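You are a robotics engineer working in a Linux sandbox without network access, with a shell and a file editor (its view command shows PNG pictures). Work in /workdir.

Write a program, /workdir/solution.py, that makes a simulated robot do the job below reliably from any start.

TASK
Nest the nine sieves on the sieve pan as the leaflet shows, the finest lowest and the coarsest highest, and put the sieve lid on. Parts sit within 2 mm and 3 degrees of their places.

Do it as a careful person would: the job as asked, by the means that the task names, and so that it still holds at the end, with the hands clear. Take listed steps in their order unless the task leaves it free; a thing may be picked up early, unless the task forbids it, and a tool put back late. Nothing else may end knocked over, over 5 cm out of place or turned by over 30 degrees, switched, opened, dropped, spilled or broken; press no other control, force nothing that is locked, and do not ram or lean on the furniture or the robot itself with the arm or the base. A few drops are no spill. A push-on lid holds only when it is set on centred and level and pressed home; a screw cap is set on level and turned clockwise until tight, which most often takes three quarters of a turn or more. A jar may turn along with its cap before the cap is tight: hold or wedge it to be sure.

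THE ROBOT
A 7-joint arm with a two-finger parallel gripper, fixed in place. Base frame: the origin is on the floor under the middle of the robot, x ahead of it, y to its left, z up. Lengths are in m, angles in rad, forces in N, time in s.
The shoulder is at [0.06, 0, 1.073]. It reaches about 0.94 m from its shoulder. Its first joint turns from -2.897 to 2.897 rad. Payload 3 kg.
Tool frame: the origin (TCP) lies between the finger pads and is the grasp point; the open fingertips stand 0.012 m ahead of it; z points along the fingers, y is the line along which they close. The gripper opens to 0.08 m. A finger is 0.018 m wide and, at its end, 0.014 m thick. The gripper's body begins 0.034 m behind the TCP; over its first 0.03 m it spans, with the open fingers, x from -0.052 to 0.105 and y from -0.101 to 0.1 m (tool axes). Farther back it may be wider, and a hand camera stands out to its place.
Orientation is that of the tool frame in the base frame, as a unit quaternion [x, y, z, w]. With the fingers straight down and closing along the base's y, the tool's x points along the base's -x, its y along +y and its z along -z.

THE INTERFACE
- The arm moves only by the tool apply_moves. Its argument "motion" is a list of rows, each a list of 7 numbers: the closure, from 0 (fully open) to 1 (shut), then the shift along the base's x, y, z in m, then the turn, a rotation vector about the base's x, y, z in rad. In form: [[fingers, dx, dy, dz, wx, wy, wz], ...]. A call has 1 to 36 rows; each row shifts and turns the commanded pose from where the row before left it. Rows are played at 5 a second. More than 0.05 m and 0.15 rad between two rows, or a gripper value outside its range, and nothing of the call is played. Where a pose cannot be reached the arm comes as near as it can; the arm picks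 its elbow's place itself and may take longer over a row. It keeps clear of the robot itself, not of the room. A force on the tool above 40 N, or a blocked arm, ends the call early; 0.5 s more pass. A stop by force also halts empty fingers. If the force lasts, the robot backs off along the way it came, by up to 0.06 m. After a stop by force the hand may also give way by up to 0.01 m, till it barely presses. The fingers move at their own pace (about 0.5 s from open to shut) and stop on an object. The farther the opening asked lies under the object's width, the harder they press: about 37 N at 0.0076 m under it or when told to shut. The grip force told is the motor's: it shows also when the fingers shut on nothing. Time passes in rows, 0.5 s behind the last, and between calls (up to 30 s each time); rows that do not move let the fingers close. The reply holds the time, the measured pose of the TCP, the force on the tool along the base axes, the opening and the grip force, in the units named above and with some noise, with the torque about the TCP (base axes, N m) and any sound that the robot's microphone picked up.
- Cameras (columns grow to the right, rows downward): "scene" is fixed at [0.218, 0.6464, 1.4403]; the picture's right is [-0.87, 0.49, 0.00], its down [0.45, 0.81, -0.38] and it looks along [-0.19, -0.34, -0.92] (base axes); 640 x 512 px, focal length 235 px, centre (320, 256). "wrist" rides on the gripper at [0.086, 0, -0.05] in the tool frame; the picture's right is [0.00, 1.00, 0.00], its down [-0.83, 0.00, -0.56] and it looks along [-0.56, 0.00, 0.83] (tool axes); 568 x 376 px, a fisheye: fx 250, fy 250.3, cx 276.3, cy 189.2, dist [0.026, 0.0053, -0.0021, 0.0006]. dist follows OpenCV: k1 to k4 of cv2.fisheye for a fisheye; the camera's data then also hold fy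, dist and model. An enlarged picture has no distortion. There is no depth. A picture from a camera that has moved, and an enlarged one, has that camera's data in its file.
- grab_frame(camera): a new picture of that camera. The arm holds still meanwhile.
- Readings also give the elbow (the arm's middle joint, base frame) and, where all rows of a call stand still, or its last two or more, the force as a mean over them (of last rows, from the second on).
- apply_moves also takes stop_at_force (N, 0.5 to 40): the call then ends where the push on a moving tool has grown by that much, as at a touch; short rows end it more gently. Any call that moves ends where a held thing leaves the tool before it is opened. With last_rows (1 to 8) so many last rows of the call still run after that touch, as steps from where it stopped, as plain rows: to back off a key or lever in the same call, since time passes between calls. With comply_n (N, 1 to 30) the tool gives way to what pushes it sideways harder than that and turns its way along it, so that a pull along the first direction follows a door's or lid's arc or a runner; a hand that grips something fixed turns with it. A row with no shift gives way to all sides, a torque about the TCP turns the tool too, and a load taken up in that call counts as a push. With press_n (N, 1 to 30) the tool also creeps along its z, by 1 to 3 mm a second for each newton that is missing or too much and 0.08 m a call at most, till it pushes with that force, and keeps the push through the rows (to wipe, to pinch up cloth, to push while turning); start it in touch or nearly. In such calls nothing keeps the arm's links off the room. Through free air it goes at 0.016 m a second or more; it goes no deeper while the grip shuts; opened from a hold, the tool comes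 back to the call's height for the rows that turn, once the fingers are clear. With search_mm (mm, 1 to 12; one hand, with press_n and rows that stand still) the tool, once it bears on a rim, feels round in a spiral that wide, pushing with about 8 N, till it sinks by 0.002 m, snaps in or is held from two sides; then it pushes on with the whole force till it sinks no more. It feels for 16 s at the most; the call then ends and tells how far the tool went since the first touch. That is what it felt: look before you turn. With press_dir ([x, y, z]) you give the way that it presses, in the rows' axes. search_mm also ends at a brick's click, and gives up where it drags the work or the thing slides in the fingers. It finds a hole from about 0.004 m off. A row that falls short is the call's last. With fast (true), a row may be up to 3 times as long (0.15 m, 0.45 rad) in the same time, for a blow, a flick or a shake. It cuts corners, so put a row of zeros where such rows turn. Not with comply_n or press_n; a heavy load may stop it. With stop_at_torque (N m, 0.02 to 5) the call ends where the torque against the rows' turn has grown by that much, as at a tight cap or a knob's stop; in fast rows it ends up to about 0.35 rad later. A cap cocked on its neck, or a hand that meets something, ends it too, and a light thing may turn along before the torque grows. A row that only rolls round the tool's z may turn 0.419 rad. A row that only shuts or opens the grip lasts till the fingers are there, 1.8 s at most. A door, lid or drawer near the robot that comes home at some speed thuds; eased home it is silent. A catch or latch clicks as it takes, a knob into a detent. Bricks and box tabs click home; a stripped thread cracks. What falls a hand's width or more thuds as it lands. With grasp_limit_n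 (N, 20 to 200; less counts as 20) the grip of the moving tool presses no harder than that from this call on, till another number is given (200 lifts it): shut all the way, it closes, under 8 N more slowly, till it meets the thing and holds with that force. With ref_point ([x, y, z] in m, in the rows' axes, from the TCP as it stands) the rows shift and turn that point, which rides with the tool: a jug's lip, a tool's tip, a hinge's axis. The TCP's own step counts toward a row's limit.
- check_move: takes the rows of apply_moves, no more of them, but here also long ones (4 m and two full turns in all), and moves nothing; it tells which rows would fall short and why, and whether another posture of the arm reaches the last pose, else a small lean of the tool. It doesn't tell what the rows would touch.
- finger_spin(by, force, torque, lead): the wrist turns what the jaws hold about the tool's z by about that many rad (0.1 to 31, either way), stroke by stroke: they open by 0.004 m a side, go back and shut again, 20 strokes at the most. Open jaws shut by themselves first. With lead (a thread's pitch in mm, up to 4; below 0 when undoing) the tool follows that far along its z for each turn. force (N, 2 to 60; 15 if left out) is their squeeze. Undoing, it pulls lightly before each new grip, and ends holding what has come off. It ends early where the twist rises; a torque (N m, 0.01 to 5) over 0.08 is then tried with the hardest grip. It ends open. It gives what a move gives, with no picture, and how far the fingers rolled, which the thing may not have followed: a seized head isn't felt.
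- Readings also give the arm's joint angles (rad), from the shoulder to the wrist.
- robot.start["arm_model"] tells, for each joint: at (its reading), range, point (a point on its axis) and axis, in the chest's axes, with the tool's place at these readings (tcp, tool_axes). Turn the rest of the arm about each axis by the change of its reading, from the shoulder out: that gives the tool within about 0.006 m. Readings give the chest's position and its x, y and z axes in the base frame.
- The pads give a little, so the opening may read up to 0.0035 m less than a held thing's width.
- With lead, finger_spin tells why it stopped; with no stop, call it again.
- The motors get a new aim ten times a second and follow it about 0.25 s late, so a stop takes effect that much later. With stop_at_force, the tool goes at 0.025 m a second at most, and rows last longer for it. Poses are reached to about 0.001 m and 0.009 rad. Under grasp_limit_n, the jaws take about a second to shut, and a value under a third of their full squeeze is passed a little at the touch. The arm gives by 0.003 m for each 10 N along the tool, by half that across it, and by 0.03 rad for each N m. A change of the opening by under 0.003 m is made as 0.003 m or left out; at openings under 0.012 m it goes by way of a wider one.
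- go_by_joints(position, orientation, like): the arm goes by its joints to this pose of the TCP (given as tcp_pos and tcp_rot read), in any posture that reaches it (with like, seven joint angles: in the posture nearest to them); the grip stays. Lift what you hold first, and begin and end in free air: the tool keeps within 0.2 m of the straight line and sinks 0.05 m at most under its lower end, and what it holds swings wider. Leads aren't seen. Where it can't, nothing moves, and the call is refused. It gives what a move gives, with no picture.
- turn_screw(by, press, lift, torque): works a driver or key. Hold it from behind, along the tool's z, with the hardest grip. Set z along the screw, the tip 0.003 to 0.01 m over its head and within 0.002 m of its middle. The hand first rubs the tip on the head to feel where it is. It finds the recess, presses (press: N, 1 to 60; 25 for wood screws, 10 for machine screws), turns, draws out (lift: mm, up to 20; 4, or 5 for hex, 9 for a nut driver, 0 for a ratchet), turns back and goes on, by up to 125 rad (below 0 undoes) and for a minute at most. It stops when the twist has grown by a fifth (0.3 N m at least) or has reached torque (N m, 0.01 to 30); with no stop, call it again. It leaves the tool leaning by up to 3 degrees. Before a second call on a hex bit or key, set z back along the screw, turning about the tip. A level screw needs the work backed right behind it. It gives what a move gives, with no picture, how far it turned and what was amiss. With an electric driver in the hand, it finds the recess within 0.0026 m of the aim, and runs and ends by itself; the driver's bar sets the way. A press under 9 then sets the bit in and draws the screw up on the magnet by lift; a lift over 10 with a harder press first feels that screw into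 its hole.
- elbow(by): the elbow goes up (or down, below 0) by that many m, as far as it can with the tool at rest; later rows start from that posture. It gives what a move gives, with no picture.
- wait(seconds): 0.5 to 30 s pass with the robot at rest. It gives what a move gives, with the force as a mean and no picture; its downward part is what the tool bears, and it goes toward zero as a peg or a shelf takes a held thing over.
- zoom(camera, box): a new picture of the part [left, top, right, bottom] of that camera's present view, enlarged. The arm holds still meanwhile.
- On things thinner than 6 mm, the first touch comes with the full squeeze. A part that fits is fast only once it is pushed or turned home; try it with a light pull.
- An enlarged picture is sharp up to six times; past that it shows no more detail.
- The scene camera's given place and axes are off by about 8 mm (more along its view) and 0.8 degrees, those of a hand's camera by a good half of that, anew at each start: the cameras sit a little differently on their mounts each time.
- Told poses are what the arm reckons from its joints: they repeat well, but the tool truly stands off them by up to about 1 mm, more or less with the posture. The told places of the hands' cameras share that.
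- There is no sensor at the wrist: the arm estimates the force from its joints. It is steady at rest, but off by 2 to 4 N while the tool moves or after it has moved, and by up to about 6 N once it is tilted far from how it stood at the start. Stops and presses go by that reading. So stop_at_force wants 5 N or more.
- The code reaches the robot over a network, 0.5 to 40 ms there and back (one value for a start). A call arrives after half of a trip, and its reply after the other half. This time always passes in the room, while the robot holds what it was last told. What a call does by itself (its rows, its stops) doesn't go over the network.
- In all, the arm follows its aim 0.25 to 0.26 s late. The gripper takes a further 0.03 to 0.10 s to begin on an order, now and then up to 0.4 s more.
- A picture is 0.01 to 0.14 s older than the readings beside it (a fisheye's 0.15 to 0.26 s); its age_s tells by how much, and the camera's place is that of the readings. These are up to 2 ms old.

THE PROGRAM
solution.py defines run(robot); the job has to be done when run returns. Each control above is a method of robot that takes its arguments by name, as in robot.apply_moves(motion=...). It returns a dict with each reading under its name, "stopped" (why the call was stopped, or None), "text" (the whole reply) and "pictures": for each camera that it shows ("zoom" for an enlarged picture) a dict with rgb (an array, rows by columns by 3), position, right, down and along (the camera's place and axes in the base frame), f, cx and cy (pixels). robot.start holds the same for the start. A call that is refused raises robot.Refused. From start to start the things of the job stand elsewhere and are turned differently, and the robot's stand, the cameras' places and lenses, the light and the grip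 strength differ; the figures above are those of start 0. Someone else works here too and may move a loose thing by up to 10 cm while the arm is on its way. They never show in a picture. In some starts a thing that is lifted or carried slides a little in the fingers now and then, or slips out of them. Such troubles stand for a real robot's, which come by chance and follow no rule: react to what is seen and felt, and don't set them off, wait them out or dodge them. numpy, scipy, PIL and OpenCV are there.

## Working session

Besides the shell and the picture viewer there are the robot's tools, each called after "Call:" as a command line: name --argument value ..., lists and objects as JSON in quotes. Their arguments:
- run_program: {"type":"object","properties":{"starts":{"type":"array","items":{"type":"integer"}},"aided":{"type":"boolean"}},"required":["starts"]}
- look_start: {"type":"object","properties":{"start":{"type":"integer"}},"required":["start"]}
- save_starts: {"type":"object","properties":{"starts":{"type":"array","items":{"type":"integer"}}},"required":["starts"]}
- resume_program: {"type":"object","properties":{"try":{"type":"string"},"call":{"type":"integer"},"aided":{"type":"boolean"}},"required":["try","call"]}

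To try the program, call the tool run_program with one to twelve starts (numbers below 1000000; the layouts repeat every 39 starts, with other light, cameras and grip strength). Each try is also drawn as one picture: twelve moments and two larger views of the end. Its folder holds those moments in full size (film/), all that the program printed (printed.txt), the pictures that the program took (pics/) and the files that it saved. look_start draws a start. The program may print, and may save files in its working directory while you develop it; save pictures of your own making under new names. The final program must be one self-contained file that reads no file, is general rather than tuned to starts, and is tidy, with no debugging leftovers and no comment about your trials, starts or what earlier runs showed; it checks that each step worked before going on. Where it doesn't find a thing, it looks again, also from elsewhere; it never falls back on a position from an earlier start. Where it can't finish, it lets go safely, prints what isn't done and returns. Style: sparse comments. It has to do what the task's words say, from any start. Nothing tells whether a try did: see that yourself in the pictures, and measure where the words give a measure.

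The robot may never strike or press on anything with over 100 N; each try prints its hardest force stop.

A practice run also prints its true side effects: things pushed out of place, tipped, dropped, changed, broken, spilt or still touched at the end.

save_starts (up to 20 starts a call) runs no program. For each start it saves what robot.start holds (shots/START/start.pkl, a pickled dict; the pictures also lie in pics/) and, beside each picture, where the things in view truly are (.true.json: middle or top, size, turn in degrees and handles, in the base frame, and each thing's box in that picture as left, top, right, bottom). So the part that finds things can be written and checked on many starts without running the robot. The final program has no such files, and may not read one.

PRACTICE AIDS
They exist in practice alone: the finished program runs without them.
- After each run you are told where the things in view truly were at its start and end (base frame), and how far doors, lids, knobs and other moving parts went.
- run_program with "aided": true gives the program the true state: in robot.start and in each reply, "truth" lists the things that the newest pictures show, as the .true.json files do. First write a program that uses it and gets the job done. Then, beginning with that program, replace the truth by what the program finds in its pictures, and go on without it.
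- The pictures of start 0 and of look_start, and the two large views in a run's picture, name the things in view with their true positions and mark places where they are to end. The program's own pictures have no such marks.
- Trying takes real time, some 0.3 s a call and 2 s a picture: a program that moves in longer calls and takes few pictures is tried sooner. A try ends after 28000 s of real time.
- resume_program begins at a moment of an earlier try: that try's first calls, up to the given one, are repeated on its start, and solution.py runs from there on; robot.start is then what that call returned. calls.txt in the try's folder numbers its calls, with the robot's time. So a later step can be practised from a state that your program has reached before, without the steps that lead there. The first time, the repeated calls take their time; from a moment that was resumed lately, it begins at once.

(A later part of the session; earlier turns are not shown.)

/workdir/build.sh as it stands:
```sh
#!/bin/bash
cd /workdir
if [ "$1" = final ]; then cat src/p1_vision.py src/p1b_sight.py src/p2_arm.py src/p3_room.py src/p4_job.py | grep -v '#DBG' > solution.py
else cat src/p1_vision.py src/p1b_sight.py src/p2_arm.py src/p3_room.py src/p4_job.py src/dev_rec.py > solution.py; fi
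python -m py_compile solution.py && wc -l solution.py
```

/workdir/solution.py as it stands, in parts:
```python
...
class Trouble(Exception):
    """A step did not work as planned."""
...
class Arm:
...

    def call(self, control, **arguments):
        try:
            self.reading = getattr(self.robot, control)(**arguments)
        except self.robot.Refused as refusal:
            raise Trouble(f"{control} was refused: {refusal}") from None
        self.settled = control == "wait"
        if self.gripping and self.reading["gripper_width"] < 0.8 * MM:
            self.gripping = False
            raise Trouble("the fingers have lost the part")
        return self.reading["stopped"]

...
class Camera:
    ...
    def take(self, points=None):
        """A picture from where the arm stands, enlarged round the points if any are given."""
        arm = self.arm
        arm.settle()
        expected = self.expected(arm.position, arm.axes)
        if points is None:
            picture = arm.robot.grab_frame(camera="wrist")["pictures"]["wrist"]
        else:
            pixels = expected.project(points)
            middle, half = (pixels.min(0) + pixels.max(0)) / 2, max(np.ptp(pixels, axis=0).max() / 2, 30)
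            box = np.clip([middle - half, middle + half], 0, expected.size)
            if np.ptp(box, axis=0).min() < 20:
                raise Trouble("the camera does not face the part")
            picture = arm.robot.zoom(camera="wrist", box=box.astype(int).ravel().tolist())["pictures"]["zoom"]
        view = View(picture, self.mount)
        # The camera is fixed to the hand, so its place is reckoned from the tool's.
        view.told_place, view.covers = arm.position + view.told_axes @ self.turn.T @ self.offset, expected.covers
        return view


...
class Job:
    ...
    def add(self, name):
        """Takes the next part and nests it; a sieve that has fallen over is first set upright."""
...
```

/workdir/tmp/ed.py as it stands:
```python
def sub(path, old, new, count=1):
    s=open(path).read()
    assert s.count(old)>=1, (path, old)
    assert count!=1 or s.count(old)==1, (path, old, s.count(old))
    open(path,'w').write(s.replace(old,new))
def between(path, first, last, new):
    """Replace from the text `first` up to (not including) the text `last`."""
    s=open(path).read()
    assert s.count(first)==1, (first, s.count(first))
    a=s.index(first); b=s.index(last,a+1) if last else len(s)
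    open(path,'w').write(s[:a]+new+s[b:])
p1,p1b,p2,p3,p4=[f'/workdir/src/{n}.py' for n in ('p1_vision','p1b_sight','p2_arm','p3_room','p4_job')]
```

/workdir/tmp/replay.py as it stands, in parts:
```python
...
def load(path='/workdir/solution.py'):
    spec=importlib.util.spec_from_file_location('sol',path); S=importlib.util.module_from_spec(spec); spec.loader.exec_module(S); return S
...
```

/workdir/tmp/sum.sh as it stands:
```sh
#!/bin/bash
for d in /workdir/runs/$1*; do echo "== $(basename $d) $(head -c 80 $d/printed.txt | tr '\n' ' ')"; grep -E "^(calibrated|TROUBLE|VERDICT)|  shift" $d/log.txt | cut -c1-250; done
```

View /workdir/runs/029_start101/film.png

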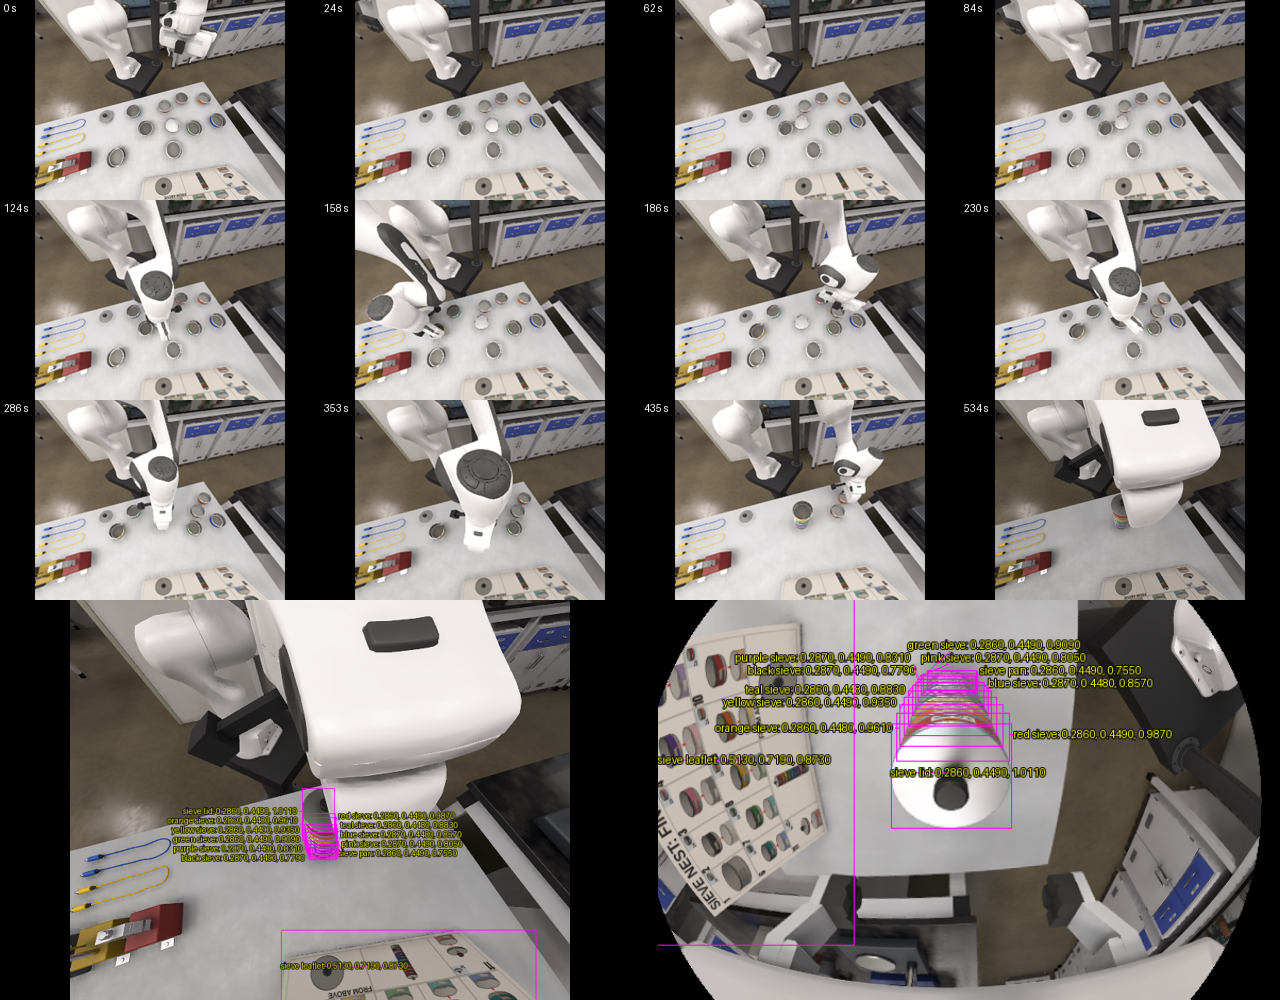

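```bash
cd /workdir; sed -n 1,32p runs/029_start101/log.txt | cut -c1-200; grep -h "touch" runs/02[689]*/log.txt | awk '{print $2}' | tr '\n' ' '
```

```text
STEP pan t 0.0 call 0
STEP pan t 1.7 call 1
survey 28 bench 736.2 mount [ 0.07 -1.25 -4.5  -4.22  7.63  6.89] missing [] labels 7
STEP pan t 29.7 call 79
  measure pan pan sup 0.15 moved [-7.17  3.94  2.24] lean [0. 0.] label -125.0 q 0.13 
TROUBLE the pan is not where it was call 82 at [0.27 0.51 0.81] 
STEP pan t 51.6 call 82
STEP pan t 54.0 call 84
survey 29 bench 735.0 mount [ 0.66 -1.46 -3.05 -4.44  7.15  7.43] missing [] labels 7
STEP pan t 82.8 call 162
  measure pan pan sup 0.94 moved [-1.59  0.68 -0.15] lean [0. 0.] label -51.6 q 0.33 
  touch 754.2 [1.1, -0.1, 1.3]
  touch 754.5 [1.6, -0.5, 1.4]
  measure yellow sieve sup 0.96 moved [-1.03  0.14  0.78] lean [0. 0.] label 146.6 q 0.60 
  measure yellow sieve sup 0.99 moved [-0.68  0.62 -0.44] lean [0. 0.] label False 
  measure yellow sieve sup 0.93 moved [-0.37 -0.1   0.33] lean [0. 0.] label -33.8 q 0.40 
calibrated bench 738.4 mount [ 0.92 -0.25 -5.82 -4.64  6.7   7.39]
STEP pan t 133.0 call 183
  measure pan pan sup 0.89 moved [-0.07 -0.42 -0.59] lean [0. 0.] label -52.4 q 0.45 
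STEP black t 136.4 call 186
STEP black t 136.4 call 186
  shift yellow gap 25 [  0.  -57.3   0. ]
  to [0.44 0.25 0.77] ease 0.82
  measure yellow sieve sup 0.95 moved [-0.19  0.15  0.09] lean [0. 0.] label -214.5 q 0.14 
  grip 0.003 33.9 miss [ 0.78  0.54 -0.24]
  held sup 0.79 in tool [-0.5  39.09 -5.84] lean [-0.04  0.6 ] label change -2.3 q 0.18 
  held sup 0.83 in tool [-0.5  39.11 -5.86] lean [-0.09  0.7 ] label change 0.4 q 0.19 
  put down [ 0.66 -0.95  0.19] [-0.6, -0.8, 1.0]
  measure yellow sieve sup 0.94 moved [-0.18  0.15 -0.29] lean [0. 0.] label -216.0 q 0.14 
  shift red gap 25 [  0.  -57.3   0. ]
  to [0.12 0.61 0.77] ease 0.58
  measure red sieve sup 0.93 moved [-1.92  1.2   0.11] lean [0. 0.] label -194.5 q 0.20 
756.0 755.8 756.1 756.0 755.7 755.4 756.4 756.5 755.8 756.0 756.1 756.1 755.8 755.7 755.8 755.7 755.6 755.5 755.7 755.8 756.6 756.5 756.3 756.6 755.9 755.8 755.5 755.6 755.7 755.6 755.6 755.9 754.2 754.5 756.2 756.1 756.2 756.1 755.4 755.5 755.7 756.0 756.0 755.8 755.9 755.8 755.5 755.5 
```

```bash
cd /workdir; ls runs | sed 's/.*start//' | awk '{print $1%39}' | sort -nu | tr '\n' ' '; echo; ls; ls shots | wc -l; cat tmp/labeval.py | head -40
```

```text
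0 1 2 3 4 5 6 7 8 9 10 11 12 13 14 15 16 17 18 19 20 21 22 23 24 25 26 27 28 29 30 31 32 33 34 35 36 37 38 
__pycache__
build.sh
exp.sh
pics
runs
shots
solution.py
src
src_v1
src_v2
start0
tmp
39
from data import *
import collections
R=pickle.load(open('labset.pkl','rb'))
def run(fn,show=True):
    res=[]
    for r in R:
        def unroll(view,part,depths,covers=()):
            d=np.asarray(depths)*2; i=np.floor(d).astype(int); w=(d-i)[:,None,None]
            c=r['c'].astype(np.float32)
            return r['a'],c[i]*(1-w)+c[np.minimum(i+1,len(c)-1)]*w,r['f']
        S.unroll=unroll
        l,q=fn(None,S.Part(r['name'],[0,0,0]))
        e=np.nan if l is None else np.degrees(S.half_turns(l-r['true']))
        res.append((e,q))
    res=np.array(res)
    for kind in ('sieve','pan'):
      for far in (False,True):
        m=np.array([(r['name']=='pan')==(kind=='pan') and r['far']==far for r in R])
        e,q=res[m].T; ok=np.isfinite(e)
        s=f'{kind} far={far} n={m.sum()} read={ok.sum()} '
        for lo,hi in ((0,.12),(.12,.15),(.15,.2),(.2,.3),(.3,1)):
            k=ok&(q>lo)&(q<=hi); g=k&(abs(e)<6)
            if k.any(): s+=f'| q<{hi}: {k.sum()} bad {(k&~g).sum()} rms {np.sqrt(np.mean(e[g]**2)) if g.any() else 0:.2f} max {abs(e[g]).max() if g.any() else 0:.1f}'
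        print(s)
    if show: print([(R[i]['run'],R[i]['n'],R[i]['name'],round(res[i,0]),round(res[i,1],2)) for i in np.flatnonzero(abs(res[:,0])>6)][:40])
    return res
if __name__=='__main__': run(S.read_label)
```

```bash
cd /workdir/tmp; cat > t_lab.py <<'E'
import pickle, numpy as np, cv2, collections
R=pickle.load(open('labset.pkl','rb'))
names=['black','pink','purple','blue','teal','green','yellow','orange','red']
best={}
for r in R:
    if r['name'] not in names or r['far']: continue
    lay=int(r['run'].split('start')[1])%39
    d=np.degrees((2*(r['a']-r['true'])+np.pi)%(2*np.pi)-np.pi)/2
    i=abs(d).argmin()
    if abs(d[i])>1 or i<22 or i>len(d)-23: continue
    q=r['f'][i-18:i+19].min()
    if q>best.get((lay,r['name']),(0,))[0]: best[lay,r['name']]=(q,r['c'][14:40,i-22:i+23])
lays=sorted({l for l,_ in best})
print(len(lays),lays,len(best))
rows=[]
for l in lays:
    row=[cv2.putText(np.zeros((36,40,3),np.uint8),str(l),(2,24),0,0.6,(255,255,255),1)]
    for n in names:
        im=best.get((l,n),(0,np.zeros((26,45,3))))[1]
        row.append(cv2.resize(np.clip(im,0,255).astype(np.uint8),(110,36),interpolation=cv2.INTER_CUBIC))
    rows.append(np.hstack(row))
cv2.imwrite('a.png',np.vstack(rows)[...,::-1])
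E
python t_lab.py
```

```text
23 [0, 1, 2, 4, 6, 7, 9, 12, 13, 16, 22, 23, 24, 25, 26, 28, 29, 30, 31, 34, 36, 37, 38] 193
```

View /workdir/tmp/a.png

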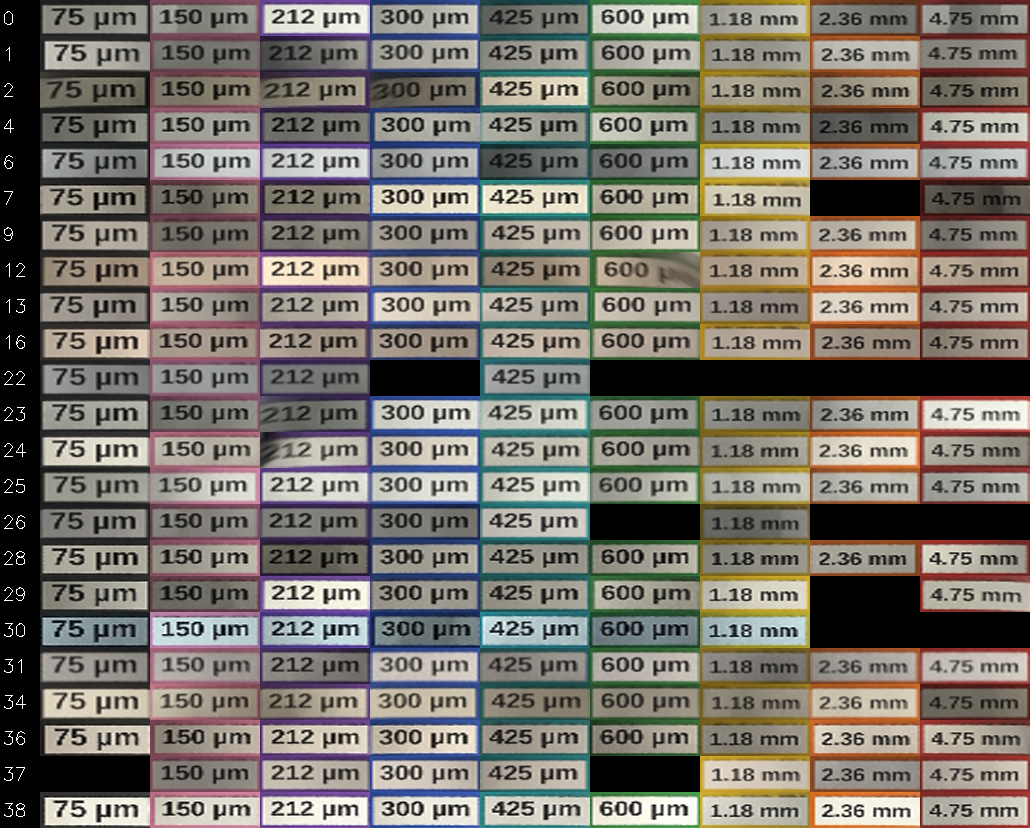

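```bash
cd /workdir/tmp; cat > ed1.py <<'E'
from ed import *
sub(p2,'''    def call(self, control, **arguments):
        try:
            self.reading = getattr(self.robot, control)(**arguments)
        except self.robot.Refused as refusal:
            raise Trouble(f"{control} was refused: {refusal}") from None
        self.settled''','''    def ask(self, control, **arguments):
        try:
            return getattr(self.robot, control)(**arguments)
        except self.robot.Refused as refusal:
            raise Trouble(f"{control} was refused: {refusal}") from None

    def call(self, control, **arguments):
        self.reading = self.ask(control, **arguments)
        self.settled''')
sub(p2,'arm.robot.grab_frame(camera="wrist")','arm.ask("grab_frame", camera="wrist")')
sub(p2,'arm.robot.zoom(camera="wrist", ','arm.ask("zoom", camera="wrist", ')
E
python ed1.py; cat > lint.py <<'E'
import ast,sys,re,collections,builtins,symtable
src=open('/workdir/solution.py').read(); t=ast.parse(src)
uses=collections.Counter()
for n in ast.walk(t):
    if isinstance(n,ast.Name) and isinstance(n.ctx,ast.Load): uses[n.id]+=1
    if isinstance(n,ast.Attribute) and isinstance(n.ctx,ast.Load): uses[n.attr]+=1
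top=set()
for n in ast.walk(t):
    if isinstance(n,(ast.FunctionDef,ast.ClassDef)) and not uses[n.name] and not n.name.startswith('__'): print('unused def',n.name)
    if isinstance(n,ast.Attribute) and isinstance(n.ctx,ast.Store) and not uses[n.attr]: print('unused attr',n.attr,n.lineno)
    if isinstance(n,(ast.Import,ast.ImportFrom)):
        for a in n.names:
            top.add(a.asname or a.name)
            if not uses[a.asname or a.name]: print('unused import',a.name)
for n in t.body:
    if isinstance(n,(ast.FunctionDef,ast.ClassDef)): top.add(n.name)
    if isinstance(n,ast.Assign):
        for m in ast.walk(n):
            if isinstance(m,ast.Name) and isinstance(m.ctx,ast.Store):
                top.add(m.id)
                if not uses[m.id]: print('unused const',m.id)
for f in ast.walk(t):
    if isinstance(f,ast.FunctionDef):
        st={m.id for m in ast.walk(f) if isinstance(m,ast.Name) and isinstance(m.ctx,ast.Store)}|{a.arg for a in f.args.args}
        ld={m.id for m in ast.walk(f) if isinstance(m,ast.Name) and isinstance(m.ctx,ast.Load)}
        for v in st-ld-{'_','self'}: print('unused local',f.name,v)
def walk(s):
    for y in s.get_symbols():
        if y.is_global() and y.is_referenced() and y.get_name() not in top and not hasattr(builtins,y.get_name()): print('undefined',s.get_name(),y.get_name())
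    for c in s.get_children(): walk(c)
walk(symtable.symtable(src,'s','exec'))
L=src.split('\n'); print(len(L),'lines; >125:',sum(len(l)>125 for l in L),'max',max(map(len,L)))
E
cd ..; ./build.sh final; python tmp/lint.py; grep -h -B0 "lost the part" runs/*/log.txt | awk '{print $NF, $(NF-1)}' | tr '\n' ';' | cut -c1-900
```

```text
1690 solution.py
1691 lines; >125: 9 max 157
0.82] 0.54;-- --;0.82] 0.5;-- --;0.95] 0.54;-- --;0.82] 0.06;-- --;0.86] -0.01;-- --;0.88] 0.43;-- --;1.07] 0.49;-- --;0.98] 0.17;-- --;0.82] 0.77;-- --;0.82] 0.76;-- --;0.93] 0.51;-- --;0.82] 0.59;-- --;] 1.;-- --;0.82] 0.54;-- --;0.85] 0.69;-- --;1.03] 0.57;-- --;0.88] 0.51;-- --;1.06] 0.46;-- --;0.82] 0.36;-- --;0.84] 0.45;
```

```bash
cd /workdir; for f in runs/0[12]*/log.txt; do awk -v f=$(basename $(dirname $f)) '/^STEP/{s=$2} /  grip/{g=NR; k=0} /held sup/{k++} /lost the part/{print f, s, "holds-seen", k, $0}' $f; done | cut -c1-140
```

```text
017_start15 black holds-seen 0 TROUBLE the fingers have lost the part call 122 at [0.29 0.54 0.82]
018_start0 red holds-seen 0 TROUBLE the fingers have lost the part call 444 at [0.46 0.5  0.82]
018_start7 green holds-seen 1 TROUBLE the fingers have lost the part call 355 at [0.53 0.54 0.95]
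019_start22 purple holds-seen 0 TROUBLE the fingers have lost the part call 210 at [0.85 0.06 0.82]
023_start22 pink holds-seen 1 TROUBLE the fingers have lost the part call 337 at [ 0.73 -0.01  0.86] 
024_start33 purple holds-seen 1 TROUBLE the fingers have lost the part call 298 at [0.49 0.43 0.88] 
024_start33 lid holds-seen 0 TROUBLE the fingers have lost the part call 972 at [0.34 0.49 1.07] 
024_start36 lid holds-seen 1 TROUBLE the fingers have lost the part call 1035 at [0.48 0.17 0.98] 
025_start37 red holds-seen 0 TROUBLE the fingers have lost the part call 384 at [0.23 0.77 0.82] 
025_start37 red holds-seen 0 TROUBLE the fingers have lost the part call 469 at [0.21 0.76 0.82] 
026_start37 teal holds-seen 1 TROUBLE the fingers have lost the part call 255 at [0.33 0.51 0.93] 
026_start42 green holds-seen 0 TROUBLE the fingers have lost the part call 253 at [0.34 0.59 0.82] 
026_start42 red holds-seen 1 TROUBLE the fingers have lost the part call 447 at [0.37 0.52 1.  ] 
026_start60 red holds-seen 0 TROUBLE the fingers have lost the part call 357 at [0.44 0.54 0.82] 
027_start41 green holds-seen 1 TROUBLE the fingers have lost the part call 494 at [0.12 0.69 0.85] 
028_start41 red holds-seen 1 TROUBLE the fingers have lost the part call 778 at [0.11 0.57 1.03] 
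028_start44 orange holds-seen 1 TROUBLE the fingers have lost the part call 707 at [0.04 0.51 0.88] 
028_start44 lid holds-seen 1 TROUBLE the fingers have lost the part call 969 at [0.15 0.46 1.06] 
029_start102 lid holds-seen 0 TROUBLE the fingers have lost the part call 487 at [0.41 0.36 0.82] 
029_start105 pink holds-seen 1 TROUBLE the fingers have lost the part call 235 at [0.44 0.45 0.84] 
```

```bash
cd /workdir; awk 'length>125{print FILENAME": "FNR": "length}' solution.py; ./build.sh; cat > tmp/judge.py <<'E'
import re,sys
ORDER=['sieve pan']+[c+' sieve' for c in 'black pink purple blue teal green yellow orange red'.split()]+['sieve lid']
Z=[0.755]+[0.779+0.026*k for k in range(9)]+[1.011]
for line in sys.stdin:
    if 'at the end' not in line: continue
    T={m[0].strip():([float(x) for x in m[1].split(',')],float(m[2])) for m in re.findall(r'[:;] ([a-z ]+) middle \[([^\]]*)\], turned (\S+) deg',line)}
    p,y=T['sieve pan']
    print('xy %.1f z %.1f yaw %.0f'%(max(1000*((T[n][0][0]-p[0])**2+(T[n][0][1]-p[1])**2)**.5 for n in ORDER),max(abs(T[n][0][2]-z)*1000 for n,z in zip(ORDER,Z)),max(abs((T[n][1]-y+90)%180-90) for n in ORDER[:-1])))
E
```

```text
solution.py: 254: 127
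solution.py: 258: 126
solution.py: 437: 132
solution.py: 486: 157
solution.py: 664: 132
solution.py: 918: 131
solution.py: 937: 134
solution.py: 1143: 127
solution.py: 1244: 127
1835 solution.py
```

Call:
run_program --starts '[108,109,110,111,112,113,114,115,116,117]'

```text
start 108: the program ran to its end; ended at 490 s after 500 calls; force stops 0; side effects: none; picture: runs/030_start108/film.png
truly, at the start (base frame, m): sieve pan middle [0.491, 0.561, 0.755], turned 10.0 degrees; black sieve middle [0.573, 0.325, 0.756], turned -139.0 degrees; pink sieve middle [0.213, 0.581, 0.756], turned -93.0 degrees; purple sieve middle [0.624, 0.44, 0.756], turned -17.0 degrees; blue sieve middle [0.233, 0.813, 0.756], turned 158.0 degrees; teal sieve middle [0.349, 0.288, 0.756], turned -67.0 degrees; green sieve middle [0.371, 0.64, 0.756], turned 86.0 degrees; yellow sieve middle [0.399, 0.457, 0.756], turned -151.0 degrees; orange sieve middle [0.071, 0.702, 0.756], turned -95.0 degrees; red sieve middle [0.248, 0.415, 0.756], turned -129.0 degrees; sieve lid middle [0.543, 0.146, 0.754], turned -57.0 degrees
truly, at the end (base frame, m): sieve pan middle [0.491, 0.562, 0.755], turned 10.0 degrees; black sieve middle [0.491, 0.563, 0.779], turned -170.0 degrees; pink sieve middle [0.491, 0.562, 0.805], turned -170.0 degrees; purple sieve middle [0.492, 0.562, 0.831], turned 10.0 degrees; blue sieve middle [0.492, 0.562, 0.857], turned 10.0 degrees; teal sieve middle [0.491, 0.562, 0.883], turned 10.0 degrees; green sieve middle [0.491, 0.562, 0.909], turned 10.0 degrees; yellow sieve middle [0.491, 0.562, 0.935], turned -170.0 degrees; orange sieve middle [0.491, 0.562, 0.961], turned -170.0 degrees; red sieve middle [0.491, 0.561, 0.987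], turned -170.0 degrees; sieve lid middle [0.491, 0.561, 1.011], turned -28.0 degrees; sieve leaflet middle [0.628, 0.748, 0.873], turned -54.0 degrees
truly, parts that move: height gauge probe slides from 0 (shut) to 75 (open) mm: 0 at the start, 0 to 0 on the way, 0 at the end

start 109: the program ran to its end; ended at 508 s after 512 calls; force stops 0; side effects: none; picture: runs/030_start109/film.png
truly, at the start (base frame, m): sieve pan middle [0.222, 0.416, 0.755], turned 55.0 degrees; black sieve middle [0.499, 0.217, 0.756], turned -121.0 degrees; pink sieve middle [0.056, 0.423, 0.756], turned 76.0 degrees; purple sieve middle [0.477, 0.473, 0.756], turned 101.0 degrees; blue sieve middle [0.197, 0.716, 0.756], turned 169.0 degrees; teal sieve middle [0.272, 0.241, 0.756], turned -2.0 degrees; green sieve middle [0.371, 0.581, 0.756], turned 118.0 degrees; yellow sieve middle [0.337, 0.37, 0.756], turned 61.0 degrees; orange sieve middle [0.01, 0.592, 0.756], turned 20.0 degrees; red sieve middle [0.155, 0.56, 0.756], turned -158.0 degrees; sieve lid middle [0.353, 0.159, 0.754], turned 48.0 degrees
truly, at the end (base frame, m): sieve pan middle [0.223, 0.417, 0.755], turned 55.0 degrees; black sieve middle [0.223, 0.417, 0.779], turned -125.0 degrees; pink sieve middle [0.222, 0.417, 0.805], turned 56.0 degrees; purple sieve middle [0.222, 0.417, 0.831], turned 56.0 degrees; blue sieve middle [0.222, 0.417, 0.857], turned -124.0 degrees; teal sieve middle [0.222, 0.417, 0.883], turned 56.0 degrees; green sieve middle [0.222, 0.417, 0.909], turned 55.0 degrees; yellow sieve middle [0.222, 0.416, 0.935], turned 55.0 degrees; orange sieve middle [0.223, 0.417, 0.961], turned 55.0 degrees; red sieve middle [0.223, 0.417, 0.987], turned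 -125.0 degrees; sieve lid middle [0.222, 0.417, 1.011], turned 78.0 degrees

start 110: the program ran to its end; ended at 459 s after 420 calls; force stops 0; side effects: none; picture: runs/030_start110/film.png
truly, at the start (base frame, m): sieve pan middle [0.441, 0.242, 0.755], turned 50.0 degrees; black sieve middle [0.751, 0.076, 0.756], turned -37.0 degrees; pink sieve middle [0.303, 0.269, 0.756], turned 45.0 degrees; purple sieve middle [0.841, 0.153, 0.756], turned 170.0 degrees; blue sieve middle [0.544, 0.567, 0.756], turned -16.0 degrees; teal sieve middle [0.548, 0.036, 0.756], turned -125.0 degrees; green sieve middle [0.7, 0.294, 0.756], turned -99.0 degrees; yellow sieve middle [0.581, 0.164, 0.756], turned 35.0 degrees; orange sieve middle [0.384, 0.429, 0.756], turned 124.0 degrees; red sieve middle [0.536, 0.324, 0.756], turned 14.0 degrees; sieve lid middle [0.775, -0.071, 0.754], turned 83.0 degrees
truly, at the end (base frame, m): sieve pan middle [0.442, 0.242, 0.755], turned 50.0 degrees; black sieve middle [0.443, 0.242, 0.779], turned 50.0 degrees; pink sieve middle [0.443, 0.242, 0.805], turned 50.0 degrees; purple sieve middle [0.442, 0.242, 0.831], turned -130.0 degrees; blue sieve middle [0.442, 0.242, 0.857], turned 50.0 degrees; teal sieve middle [0.442, 0.242, 0.883], turned -130.0 degrees; green sieve middle [0.442, 0.242, 0.909], turned -130.0 degrees; yellow sieve middle [0.442, 0.242, 0.935], turned 50.0 degrees; orange sieve middle [0.442, 0.242, 0.961], turned 50.0 degrees; red sieve middle [0.442, 0.241, 0.987], turned 50.0 degrees; sieve lid middle [0.442, 0.242, 1.011], turned 113.0 degrees
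truly, parts that move: height gauge probe slides from 0 (shut) to 75 (open) mm: 0 at the start, 0 to 0 on the way, 0 at the end

start 111: the program ran to its end; ended at 418 s after 393 calls; force stops 0; side effects: none; picture: runs/030_start111/film.png
truly, at the start (base frame, m): sieve pan middle [0.338, 0.507, 0.755], turned -28.0 degrees; black sieve middle [0.623, 0.377, 0.756], turned -133.0 degrees; pink sieve middle [0.106, 0.475, 0.756], turned -27.0 degrees; purple sieve middle [0.49, 0.464, 0.756], turned 106.0 degrees; blue sieve middle [0.17, 0.766, 0.756], turned 39.0 degrees; teal sieve middle [0.241, 0.417, 0.756], turned -134.0 degrees; green sieve middle [0.257, 0.684, 0.756], turned 89.0 degrees; yellow sieve middle [0.384, 0.362, 0.756], turned -52.0 degrees; orange sieve middle [0.035, 0.667, 0.756], turned -8.0 degrees; red sieve middle [0.199, 0.554, 0.756], turned -109.0 degrees; sieve lid middle [0.479, 0.235, 0.754], turned 116.0 degrees
truly, at the end (base frame, m): sieve pan middle [0.338, 0.507, 0.755], turned -28.0 degrees; black sieve middle [0.339, 0.507, 0.779], turned -28.0 degrees; pink sieve middle [0.339, 0.507, 0.805], turned -28.0 degrees; purple sieve middle [0.338, 0.507, 0.831], turned 152.0 degrees; blue sieve middle [0.339, 0.507, 0.857], turned -28.0 degrees; teal sieve middle [0.339, 0.507, 0.883], turned 152.0 degrees; green sieve middle [0.339, 0.507, 0.909], turned 152.0 degrees; yellow sieve middle [0.339, 0.507, 0.935], turned -28.0 degrees; orange sieve middle [0.339, 0.508, 0.961], turned -27.0 degrees; red sieve middle [0.339, 0.507, 0.987], turned -29.0 degrees; sieve lid middle [0.339, 0.507, 1.011], turned 147.0 degrees; sieve leaflet middle [0.568, 0.725, 0.873], turned -56.0 degrees

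start 112: the program ran to its end; ended at 527 s after 470 calls; force stops 0; side effects: none; picture: runs/030_start112/film.png
truly, at the start (base frame, m): sieve pan middle [0.645, 0.069, 0.755], turned -102.0 degrees; black sieve middle [0.796, -0.317, 0.756], turned 142.0 degrees; pink sieve middle [0.575, 0.216, 0.756], turned -89.0 degrees; purple sieve middle [0.796, -0.115, 0.756], turned -25.0 degrees; blue sieve middle [0.876, 0.326, 0.756], turned 103.0 degrees; teal sieve middle [0.589, -0.08, 0.756], turned -41.0 degrees; green sieve middle [0.838, 0.177, 0.756], turned -90.0 degrees; yellow sieve middle [0.794, 0.017, 0.756], turned -171.0 degrees; orange sieve middle [0.599, 0.355, 0.756], turned 4.0 degrees; red sieve middle [0.681, 0.201, 0.756], turned -108.0 degrees; sieve lid middle [0.655, -0.297, 0.754], turned 87.0 degrees
truly, at the end (base frame, m): sieve pan middle [0.646, 0.069, 0.755], turned -102.0 degrees; black sieve middle [0.646, 0.069, 0.779], turned 78.0 degrees; pink sieve middle [0.646, 0.07, 0.805], turned -102.0 degrees; purple sieve middle [0.646, 0.07, 0.831], turned -102.0 degrees; blue sieve middle [0.646, 0.069, 0.857], turned 78.0 degrees; teal sieve middle [0.646, 0.07, 0.883], turned -102.0 degrees; green sieve middle [0.647, 0.07, 0.909], turned -102.0 degrees; yellow sieve middle [0.647, 0.07, 0.935], turned 78.0 degrees; orange sieve middle [0.647, 0.07, 0.961], turned -102.0 degrees; red sieve middle [0.647, 0.07, 0.987], turned -102.0 degrees; sieve lid middle [0.647, 0.069, 1.011], turned 117.0 degrees
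truly, parts that move: height gauge probe slides from 0 (shut) to 75 (open) mm: 0 at the start, 0 to 0 on the way, 0 at the end

start 113: the program ran to its end; ended at 502 s after 499 calls; force stops 0; side effects: none; picture: runs/030_start113/film.png
truly, at the start (base frame, m): sieve pan middle [0.316, 0.426, 0.755], turned 160.0 degrees; black sieve middle [0.677, 0.45, 0.756], turned -95.0 degrees; pink sieve middle [0.213, 0.538, 0.756], turned 165.0 degrees; purple sieve middle [0.566, 0.541, 0.756], turned -178.0 degrees; blue sieve middle [0.218, 0.793, 0.756], turned -107.0 degrees; teal sieve middle [0.396, 0.555, 0.756], turned -19.0 degrees; green sieve middle [0.476, 0.651, 0.756], turned -54.0 degrees; yellow sieve middle [0.501, 0.441, 0.756], turned -52.0 degrees; orange sieve middle [0.1, 0.666, 0.756], turned 180.0 degrees; red sieve middle [0.283, 0.631, 0.756], turned -44.0 degrees; sieve lid middle [0.459, 0.306, 0.754], turned 130.0 degrees
truly, at the end (base frame, m): sieve pan middle [0.316, 0.426, 0.755], turned 160.0 degrees; black sieve middle [0.317, 0.426, 0.779], turned -20.0 degrees; pink sieve middle [0.316, 0.426, 0.805], turned 160.0 degrees; purple sieve middle [0.316, 0.426, 0.831], turned 160.0 degrees; blue sieve middle [0.316, 0.425, 0.857], turned -20.0 degrees; teal sieve middle [0.316, 0.426, 0.883], turned -20.0 degrees; green sieve middle [0.316, 0.426, 0.909], turned -20.0 degrees; yellow sieve middle [0.316, 0.426, 0.935], turned 160.0 degrees; orange sieve middle [0.316, 0.426, 0.961], turned 160.0 degrees; red sieve middle [0.316, 0.426, 0.987], turned -20.0 degrees; sieve lid middle [0.316, 0.425, 1.011], turned 158.0 degrees

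start 114: the program ran to its end; ended at 472 s after 466 calls; force stops 0; side effects: none; picture: runs/030_start114/film.png
truly, at the start (base frame, m): sieve pan middle [0.298, 0.324, 0.755], turned 26.0 degrees; black sieve middle [0.667, 0.199, 0.756], turned 2.0 degrees; pink sieve middle [0.171, 0.466, 0.756], turned 170.0 degrees; purple sieve middle [0.476, 0.529, 0.756], turned 65.0 degrees; blue sieve middle [0.234, 0.653, 0.756], turned -139.0 degrees; teal sieve middle [0.603, 0.413, 0.756], turned -48.0 degrees; green sieve middle [0.368, 0.608, 0.756], turned -8.0 degrees; yellow sieve middle [0.424, 0.419, 0.756], turned -35.0 degrees; orange sieve middle [0.077, 0.578, 0.756], turned 74.0 degrees; red sieve middle [0.29, 0.514, 0.756], turned -40.0 degrees; sieve lid middle [0.498, 0.134, 0.754], turned -119.0 degrees
truly, at the end (base frame, m): sieve pan middle [0.298, 0.325, 0.755], turned 26.0 degrees; black sieve middle [0.298, 0.325, 0.779], turned 27.0 degrees; pink sieve middle [0.298, 0.325, 0.805], turned 26.0 degrees; purple sieve middle [0.298, 0.325, 0.831], turned 26.0 degrees; blue sieve middle [0.297, 0.325, 0.857], turned -154.0 degrees; teal sieve middle [0.298, 0.325, 0.883], turned 26.0 degrees; green sieve middle [0.298, 0.325, 0.909], turned 26.0 degrees; yellow sieve middle [0.297, 0.325, 0.935], turned 26.0 degrees; orange sieve middle [0.298, 0.325, 0.961], turned 26.0 degrees; red sieve middle [0.297, 0.324, 0.987], turned 25.0 degrees; sieve lid middle [0.298, 0.324, 1.011], turned -59.0 degrees

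start 115: the program ran to its end; ended at 645 s after 647 calls; force stops 0; side effects: none; picture: runs/030_start115/film.png
truly, at the start (base frame, m): sieve pan middle [0.355, 0.566, 0.755], turned -51.0 degrees; black sieve middle [0.651, 0.35, 0.756], turned 157.0 degrees; pink sieve middle [0.228, 0.609, 0.756], turned -67.0 degrees; purple sieve middle [0.535, 0.479, 0.756], turned 57.0 degrees; blue sieve middle [0.236, 0.447, 0.756], turned -66.0 degrees; teal sieve middle [0.328, 0.336, 0.756], turned -157.0 degrees; green sieve middle [0.364, 0.721, 0.756], turned -139.0 degrees; yellow sieve middle [0.424, 0.413, 0.756], turned -56.0 degrees; orange sieve middle [0.077, 0.662, 0.756], turned -176.0 degrees; red sieve middle [0.249, 0.808, 0.756], turned -151.0 degrees; sieve lid middle [0.503, 0.205, 0.754], turned -85.0 degrees; blue lead middle [0.625, 0.054, 0.743]; yellow lead middle [0.685, 0.114, 0.743]; blue plug middle [0.692, -0.043, 0.747], turned 46.0 degrees; blue plug middle [0.722, -0.013, 0.747], turned -136.0 degrees; yellow plug middle [0.752, 0.017, 0.747], turned 46.0 degrees
truly, at the end (base frame, m): sieve pan middle [0.356, 0.567, 0.755], turned -51.0 degrees; black sieve middle [0.356, 0.567, 0.779], turned -51.0 degrees; pink sieve middle [0.356, 0.566, 0.805], turned -51.0 degrees; purple sieve middle [0.356, 0.566, 0.831], turned 129.0 degrees; blue sieve middle [0.356, 0.566, 0.857], turned -51.0 degrees; teal sieve middle [0.356, 0.566, 0.883], turned -51.0 degrees; green sieve middle [0.356, 0.566, 0.909], turned 129.0 degrees; yellow sieve middle [0.356, 0.567, 0.935], turned -51.0 degrees; orange sieve middle [0.356, 0.567, 0.961], turned 129.0 degrees; red sieve middle [0.356, 0.567, 0.987], turned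 129.0 degrees; sieve lid middle [0.356, 0.567, 1.011], turned -55.0 degrees; sieve leaflet middle [0.543, 0.769, 0.873], turned -44.0 degrees
truly, parts that move: height gauge probe slides from 0 (shut) to 75 (open) mm: 0 at the start, 0 to 0 on the way, 0 at the end

start 116: the program ran to its end; ended at 443 s after 413 calls; force stops 0; side effects: none; picture: runs/030_start116/film.png
truly, at the start (base frame, m): sieve pan middle [0.359, 0.358, 0.755], turned -133.0 degrees; black sieve middle [0.686, 0.191, 0.756], turned -54.0 degrees; pink sieve middle [0.51, 0.5, 0.756], turned 92.0 degrees; purple sieve middle [0.67, 0.326, 0.756], turned -139.0 degrees; blue sieve middle [0.427, 0.677, 0.756], turned -127.0 degrees; teal sieve middle [0.468, 0.292, 0.756], turned -48.0 degrees; green sieve middle [0.239, 0.468, 0.756], turned -6.0 degrees; yellow sieve middle [0.597, 0.401, 0.756], turned -44.0 degrees; orange sieve middle [0.272, 0.643, 0.756], turned -82.0 degrees; red sieve middle [0.365, 0.537, 0.756], turned -17.0 degrees; sieve lid middle [0.561, 0.139, 0.754], turned 47.0 degrees
truly, at the end (base frame, m): sieve pan middle [0.359, 0.358, 0.755], turned -133.0 degrees; black sieve middle [0.359, 0.359, 0.779], turned 46.0 degrees; pink sieve middle [0.359, 0.359, 0.805], turned 46.0 degrees; purple sieve middle [0.359, 0.358, 0.831], turned -134.0 degrees; blue sieve middle [0.36, 0.358, 0.857], turned -133.0 degrees; teal sieve middle [0.36, 0.357, 0.883], turned 47.0 degrees; green sieve middle [0.36, 0.357, 0.909], turned 47.0 degrees; yellow sieve middle [0.359, 0.358, 0.935], turned -133.0 degrees; orange sieve middle [0.359, 0.359, 0.961], turned -133.0 degrees; red sieve middle [0.359, 0.358, 0.987], turned 46.0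 degrees; sieve lid middle [0.359, 0.358, 1.011], turned 77.0 degrees

start 117: the program ran to its end; ended at 548 s after 544 calls; force stops 0; side effects: none; picture: runs/030_start117/film.png
truly, at the start (base frame, m): sieve pan middle [0.233, 0.502, 0.755], turned 167.0 degrees; black sieve middle [0.637, 0.249, 0.756], turned -61.0 degrees; pink sieve middle [0.328, 0.399, 0.756], turned 168.0 degrees; purple sieve middle [0.672, 0.408, 0.756], turned 23.0 degrees; blue sieve middle [0.307, 0.821, 0.756], turned 174.0 degrees; teal sieve middle [0.407, 0.285, 0.756], turned 114.0 degrees; green sieve middle [0.333, 0.592, 0.756], turned 58.0 degrees; yellow sieve middle [0.537, 0.449, 0.756], turned -74.0 degrees; orange sieve middle [0.163, 0.61, 0.756], turned 115.0 degrees; red sieve middle [0.438, 0.535, 0.756], turned 139.0 degrees; sieve lid middle [0.539, 0.194, 0.754], turned 40.0 degrees
truly, at the end (base frame, m): sieve pan middle [0.233, 0.502, 0.755], turned 167.0 degrees; black sieve middle [0.234, 0.502, 0.779], turned -13.0 degrees; pink sieve middle [0.234, 0.502, 0.805], turned 167.0 degrees; purple sieve middle [0.234, 0.502, 0.831], turned -13.0 degrees; blue sieve middle [0.233, 0.502, 0.857], turned -13.0 degrees; teal sieve middle [0.234, 0.502, 0.883], turned 167.0 degrees; green sieve middle [0.234, 0.502, 0.909], turned 167.0 degrees; yellow sieve middle [0.234, 0.502, 0.935], turned -13.0 degrees; orange sieve middle [0.234, 0.502, 0.961], turned 167.0 degrees; red sieve middle [0.234, 0.502, 0.987], turned 167.0 degrees; sieve lid middle [0.234, 0.502, 1.011], turned 97.0 degrees
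```

```bash
cd /workdir; tmp/sum.sh 030 | grep -v "shift" | cut -c1-130; grep -h "SLID" runs/0{29,30}*/log.txt | wc -l; grep -c "  pressed" runs/030*/log.txt | tr '\n' ' '
```

```text
== 030_start108 
calibrated bench 740.2 mount [-4.72 -3.85 -0.91  0.48  3.21  4.81]
TROUBLE the pink sieve is not where it was call 159 at [0.19 0.61 0.82] 
== 030_start109 
calibrated bench 739.9 mount [ 2.16 -1.22  3.13  1.55  0.95 -5.44]
TROUBLE the purple sieve is not where it was call 203 at [0.46 0.44 0.82] 
== 030_start110 
calibrated bench 740.1 mount [ 1.22  3.44 -0.43 -3.47  2.57  1.07]
== 030_start111 
calibrated bench 739.9 mount [2.2  0.48 1.79 3.32 5.76 1.84]
== 030_start112 
calibrated bench 740.2 mount [ 1.3   0.27 -6.29 -6.82 -2.28 -0.68]
== 030_start113 
calibrated bench 739.9 mount [ 0.57 -0.73  6.61 -7.76 -1.5   9.9 ]
TROUBLE the green sieve is not where it was call 273 at [0.48 0.61 0.82] 
== 030_start114 
calibrated bench 739.9 mount [ 4.77  0.08 -3.91 -5.1   1.71 -2.26]
TROUBLE the black sieve is not where it was call 128 at [0.64 0.17 0.82] 
== 030_start115 
calibrated bench 739.4 mount [ 2.94  1.92 -0.02 -6.68  4.35  1.17]
TROUBLE the fingers have lost the part call 111 at [0.33 0.75 0.82] 
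TROUBLE the teal sieve is not where it was call 357 at [0.3  0.3  0.82] 
== 030_start116 
calibrated bench 739.8 mount [-4.14  3.12 -5.22 12.21  2.65 -7.18]
== 030_start117 
calibrated bench 740.0 mount [ 3.46  0.51 -0.89 -0.97 -6.6   3.3 ]
TROUBLE the fingers have lost the part call 312 at [0.4  0.38 0.82] 
5
runs/030_start108/log.txt:4 runs/030_start109/log.txt:3 runs/030_start110/log.txt:2 runs/030_start111/log.txt:4 runs/030_start112/log.txt:2 runs/030_start113/log.txt:2 runs/030_start114/log.txt:1 runs/030_start115/log.txt:4 runs/030_start116/log.txt:3 runs/030_start117/log.txt:1 
```

```bash
cd /workdir; ./build.sh final; awk 'length>122{print FNR": "$0}' solution.py; echo; grep -n "#" solution.py | cut -c1-150 | grep -v '^[0-9]*:[A-Z_, ]* = '; grep -n -i -E "start[s ]|trial|try |debug|dev_|log\(|open\(|print\(" solution.py | grep -v "np.log" | cut -c1-140
```

```text
1690 solution.py
217:         return self.but(kind=kind, top=self.top + (BAND_DEPTH[kind] - BAND_DEPTH[self.kind]) * self.axes[:, 2], label=None)
254:             tangent, bare = np.arccos(np.minimum((radius * MM + np.array([0, 0.64]) * towards[2]) / max(span(towards), MM), 1))
257:             shown = [-tangent, tangent] if arc == "sides" and tangent else angles[(abs(angles) > low) & (abs(angles) < high)]
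258:             rows += [(bearing(towards) + a, radius * MM, depth * MM, offset * MM, painted, background, weight) for a in shown]
279:         inner, outer = (view.sample(image, view.project(points + shifts[:, None] + way * gap * normals)) for way in (-1, 1))
437:     return sum(cv2.filter2D(side(way).astype(np.float32), -1, side(ring).astype(np.float32)) for side in (np.real, np.imag)), places
486:         return np.r_[robust(np.r_[miss.ravel(), leans.ravel()], 1.4), (slips / [1, 1, 1, 2, 2, 2]).ravel(), x[:3] / 7, x[3:6] / 10, x[6] * MM / bench_spread]
554:     return bool(colour_mismatch(colour, part.name) > margin + min(0.14, *[colour_mismatch(colour, name) for name in ORDER]))
650:         places = [at_height(self.view, ring + offset * MM * axes[:, None], self.corner[2]) for offset in (-16, -7, 0, 7, 16)]
664:         middles -= RADIUS * unit(np.cross(np.cross(axes, unit(paint.view.place - middles) + dice.normal(0, 0.3, (count, 3))), axes))
864:             xs, ys = (np.linspace(a, b, round((b - a) / spacing) + 1) for a, b in ((back, front), (-half_width, half_width)))
918:         fingers = in_room(np.array([[0, side * (opening + 2 * out * MM) / 2, z * MM] for z, out, _ in FINGER for side in (-1, 1)]))
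937:         clearance = partial(self.clearance, opening=arm.reading["gripper_width"], columns=self.columns(), load=load, floor=LOW_THINGS)
1138:             guesses = [(view, band) for view in [*tops, *dict(rims)] if view.shows(view.project(band.hull())).mean() > 0.8]
1143:         guesses += [(view, Part(name, at_height(view, point, floor + height))) for floor in floors[:2] for view, point in rims]
1152:         for point in sorted(find_rims(views, top.top, 0.16, [top.top[2]], 0.3)[:5], key=lambda point: span(point - top.top)):
1244:         sieve = min(sieves, key=lambda part: abs(span(part.top - self.arm.shoulder) - 0.52) + span(part.top - self.middle) / 2)

18:# Band colours in the leaflet's order, finest mesh first, as shares of the bench's brightness.
33:# Outlines of the parts as rings: radius, depth under the top and the outline's distance from the ring
34:# (mm), the arc that shows, whether it borders on paint, which way its background lies, and its weight.
78:# Places to survey the bench from: back from its middle and to the side (m), the tool's turn and tilt (rad).
86:# Slices of a finger: place along the tool, the middle's distance from the pad's face, radius (mm).
253:            # The rim's bead hides the top of the paint, except where the wall faces the camera.
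296:        # Highlights run beside the edges of bare metal, so there the first edge after the background counts.
565:        # The pan's label hardly differs from the metal, so there its lettering counts.
583:        # A label ends sharply, unlike a sheen on the paint.
694:# A picture in which nothing can be fitted is a setback like any other.
846:        # The camera is fixed to the hand, so its place is reckoned from the tool's.
1006:    # Moving
1048:    # Finding things
1258:    # Planning
1341:    # Handling
1423:            # After a setback the hand is emptied by feel if the hold cannot be seen.
1503:            # The pause just short of the seat lets the last step make up for the arm's error so far.
1517:        # Pressing against the arm's give keeps the stack from shearing; a part that hangs is eased to its low side.
1558:        # The stack has gone along with whatever exceeds the play; the hidden pan's offset is only half trusted.
1575:        # Seated sieves are level, so the lean that they seem to have is the camera's.
375:    """Fits a level part near where it is thought to be. Highlights can mislead, so a poor fit gets fresh starts."""
379:        trial = part.but(top=start + shift)
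380:        support = fit([view], trial, height_spread, covers=covers)
382:            part.top, most = trial.top, support
392:        trials = [part.but(lean=part.lean + size * heading(way)[:2]) for way in np.arange(8 if size else 1) * np.pi / 4]
394:        trial = trials[np.argmax([align(view, trial, spread, 0.7 * spread) for trial in trials])]
396:            support = fit([view], trial, 3 * MM, 0.05)
398:            best, most = trial, support
409:    trials = [part.but(), part.other_way_up()] if part.name in BANDS else [part.but()]
410:    for trial in trials if most < 0.85 and part.kind != "pan" else []:
411:        support = locate(view, trial, reach, 0.5) * (not other_colour(view, trial))
413:            best, most = trial, support
1205:        start = bearing(self.arm.shoulder - part.top) if start is None else start
1208:                self.look(part, start + np.radians([turn, turn + 180] if part.kind == "sieve" else [turn]))
1458:        starts, ends = over - 46 * MM * heading(ways), over + 20 * MM * heading(ways)
1460:        gaps = np.minimum(self.room_at(starts, axes, 0.0, others), self.room_at(ends, axes, 0.0, others))
1465:        self.go(starts[best] + HOVER * UP, axes[best])
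1467:        for place in (starts[best], ends[best]):
1690:        print(f"Not done, as {trouble}. Still to go on the stack: {left}.")
```

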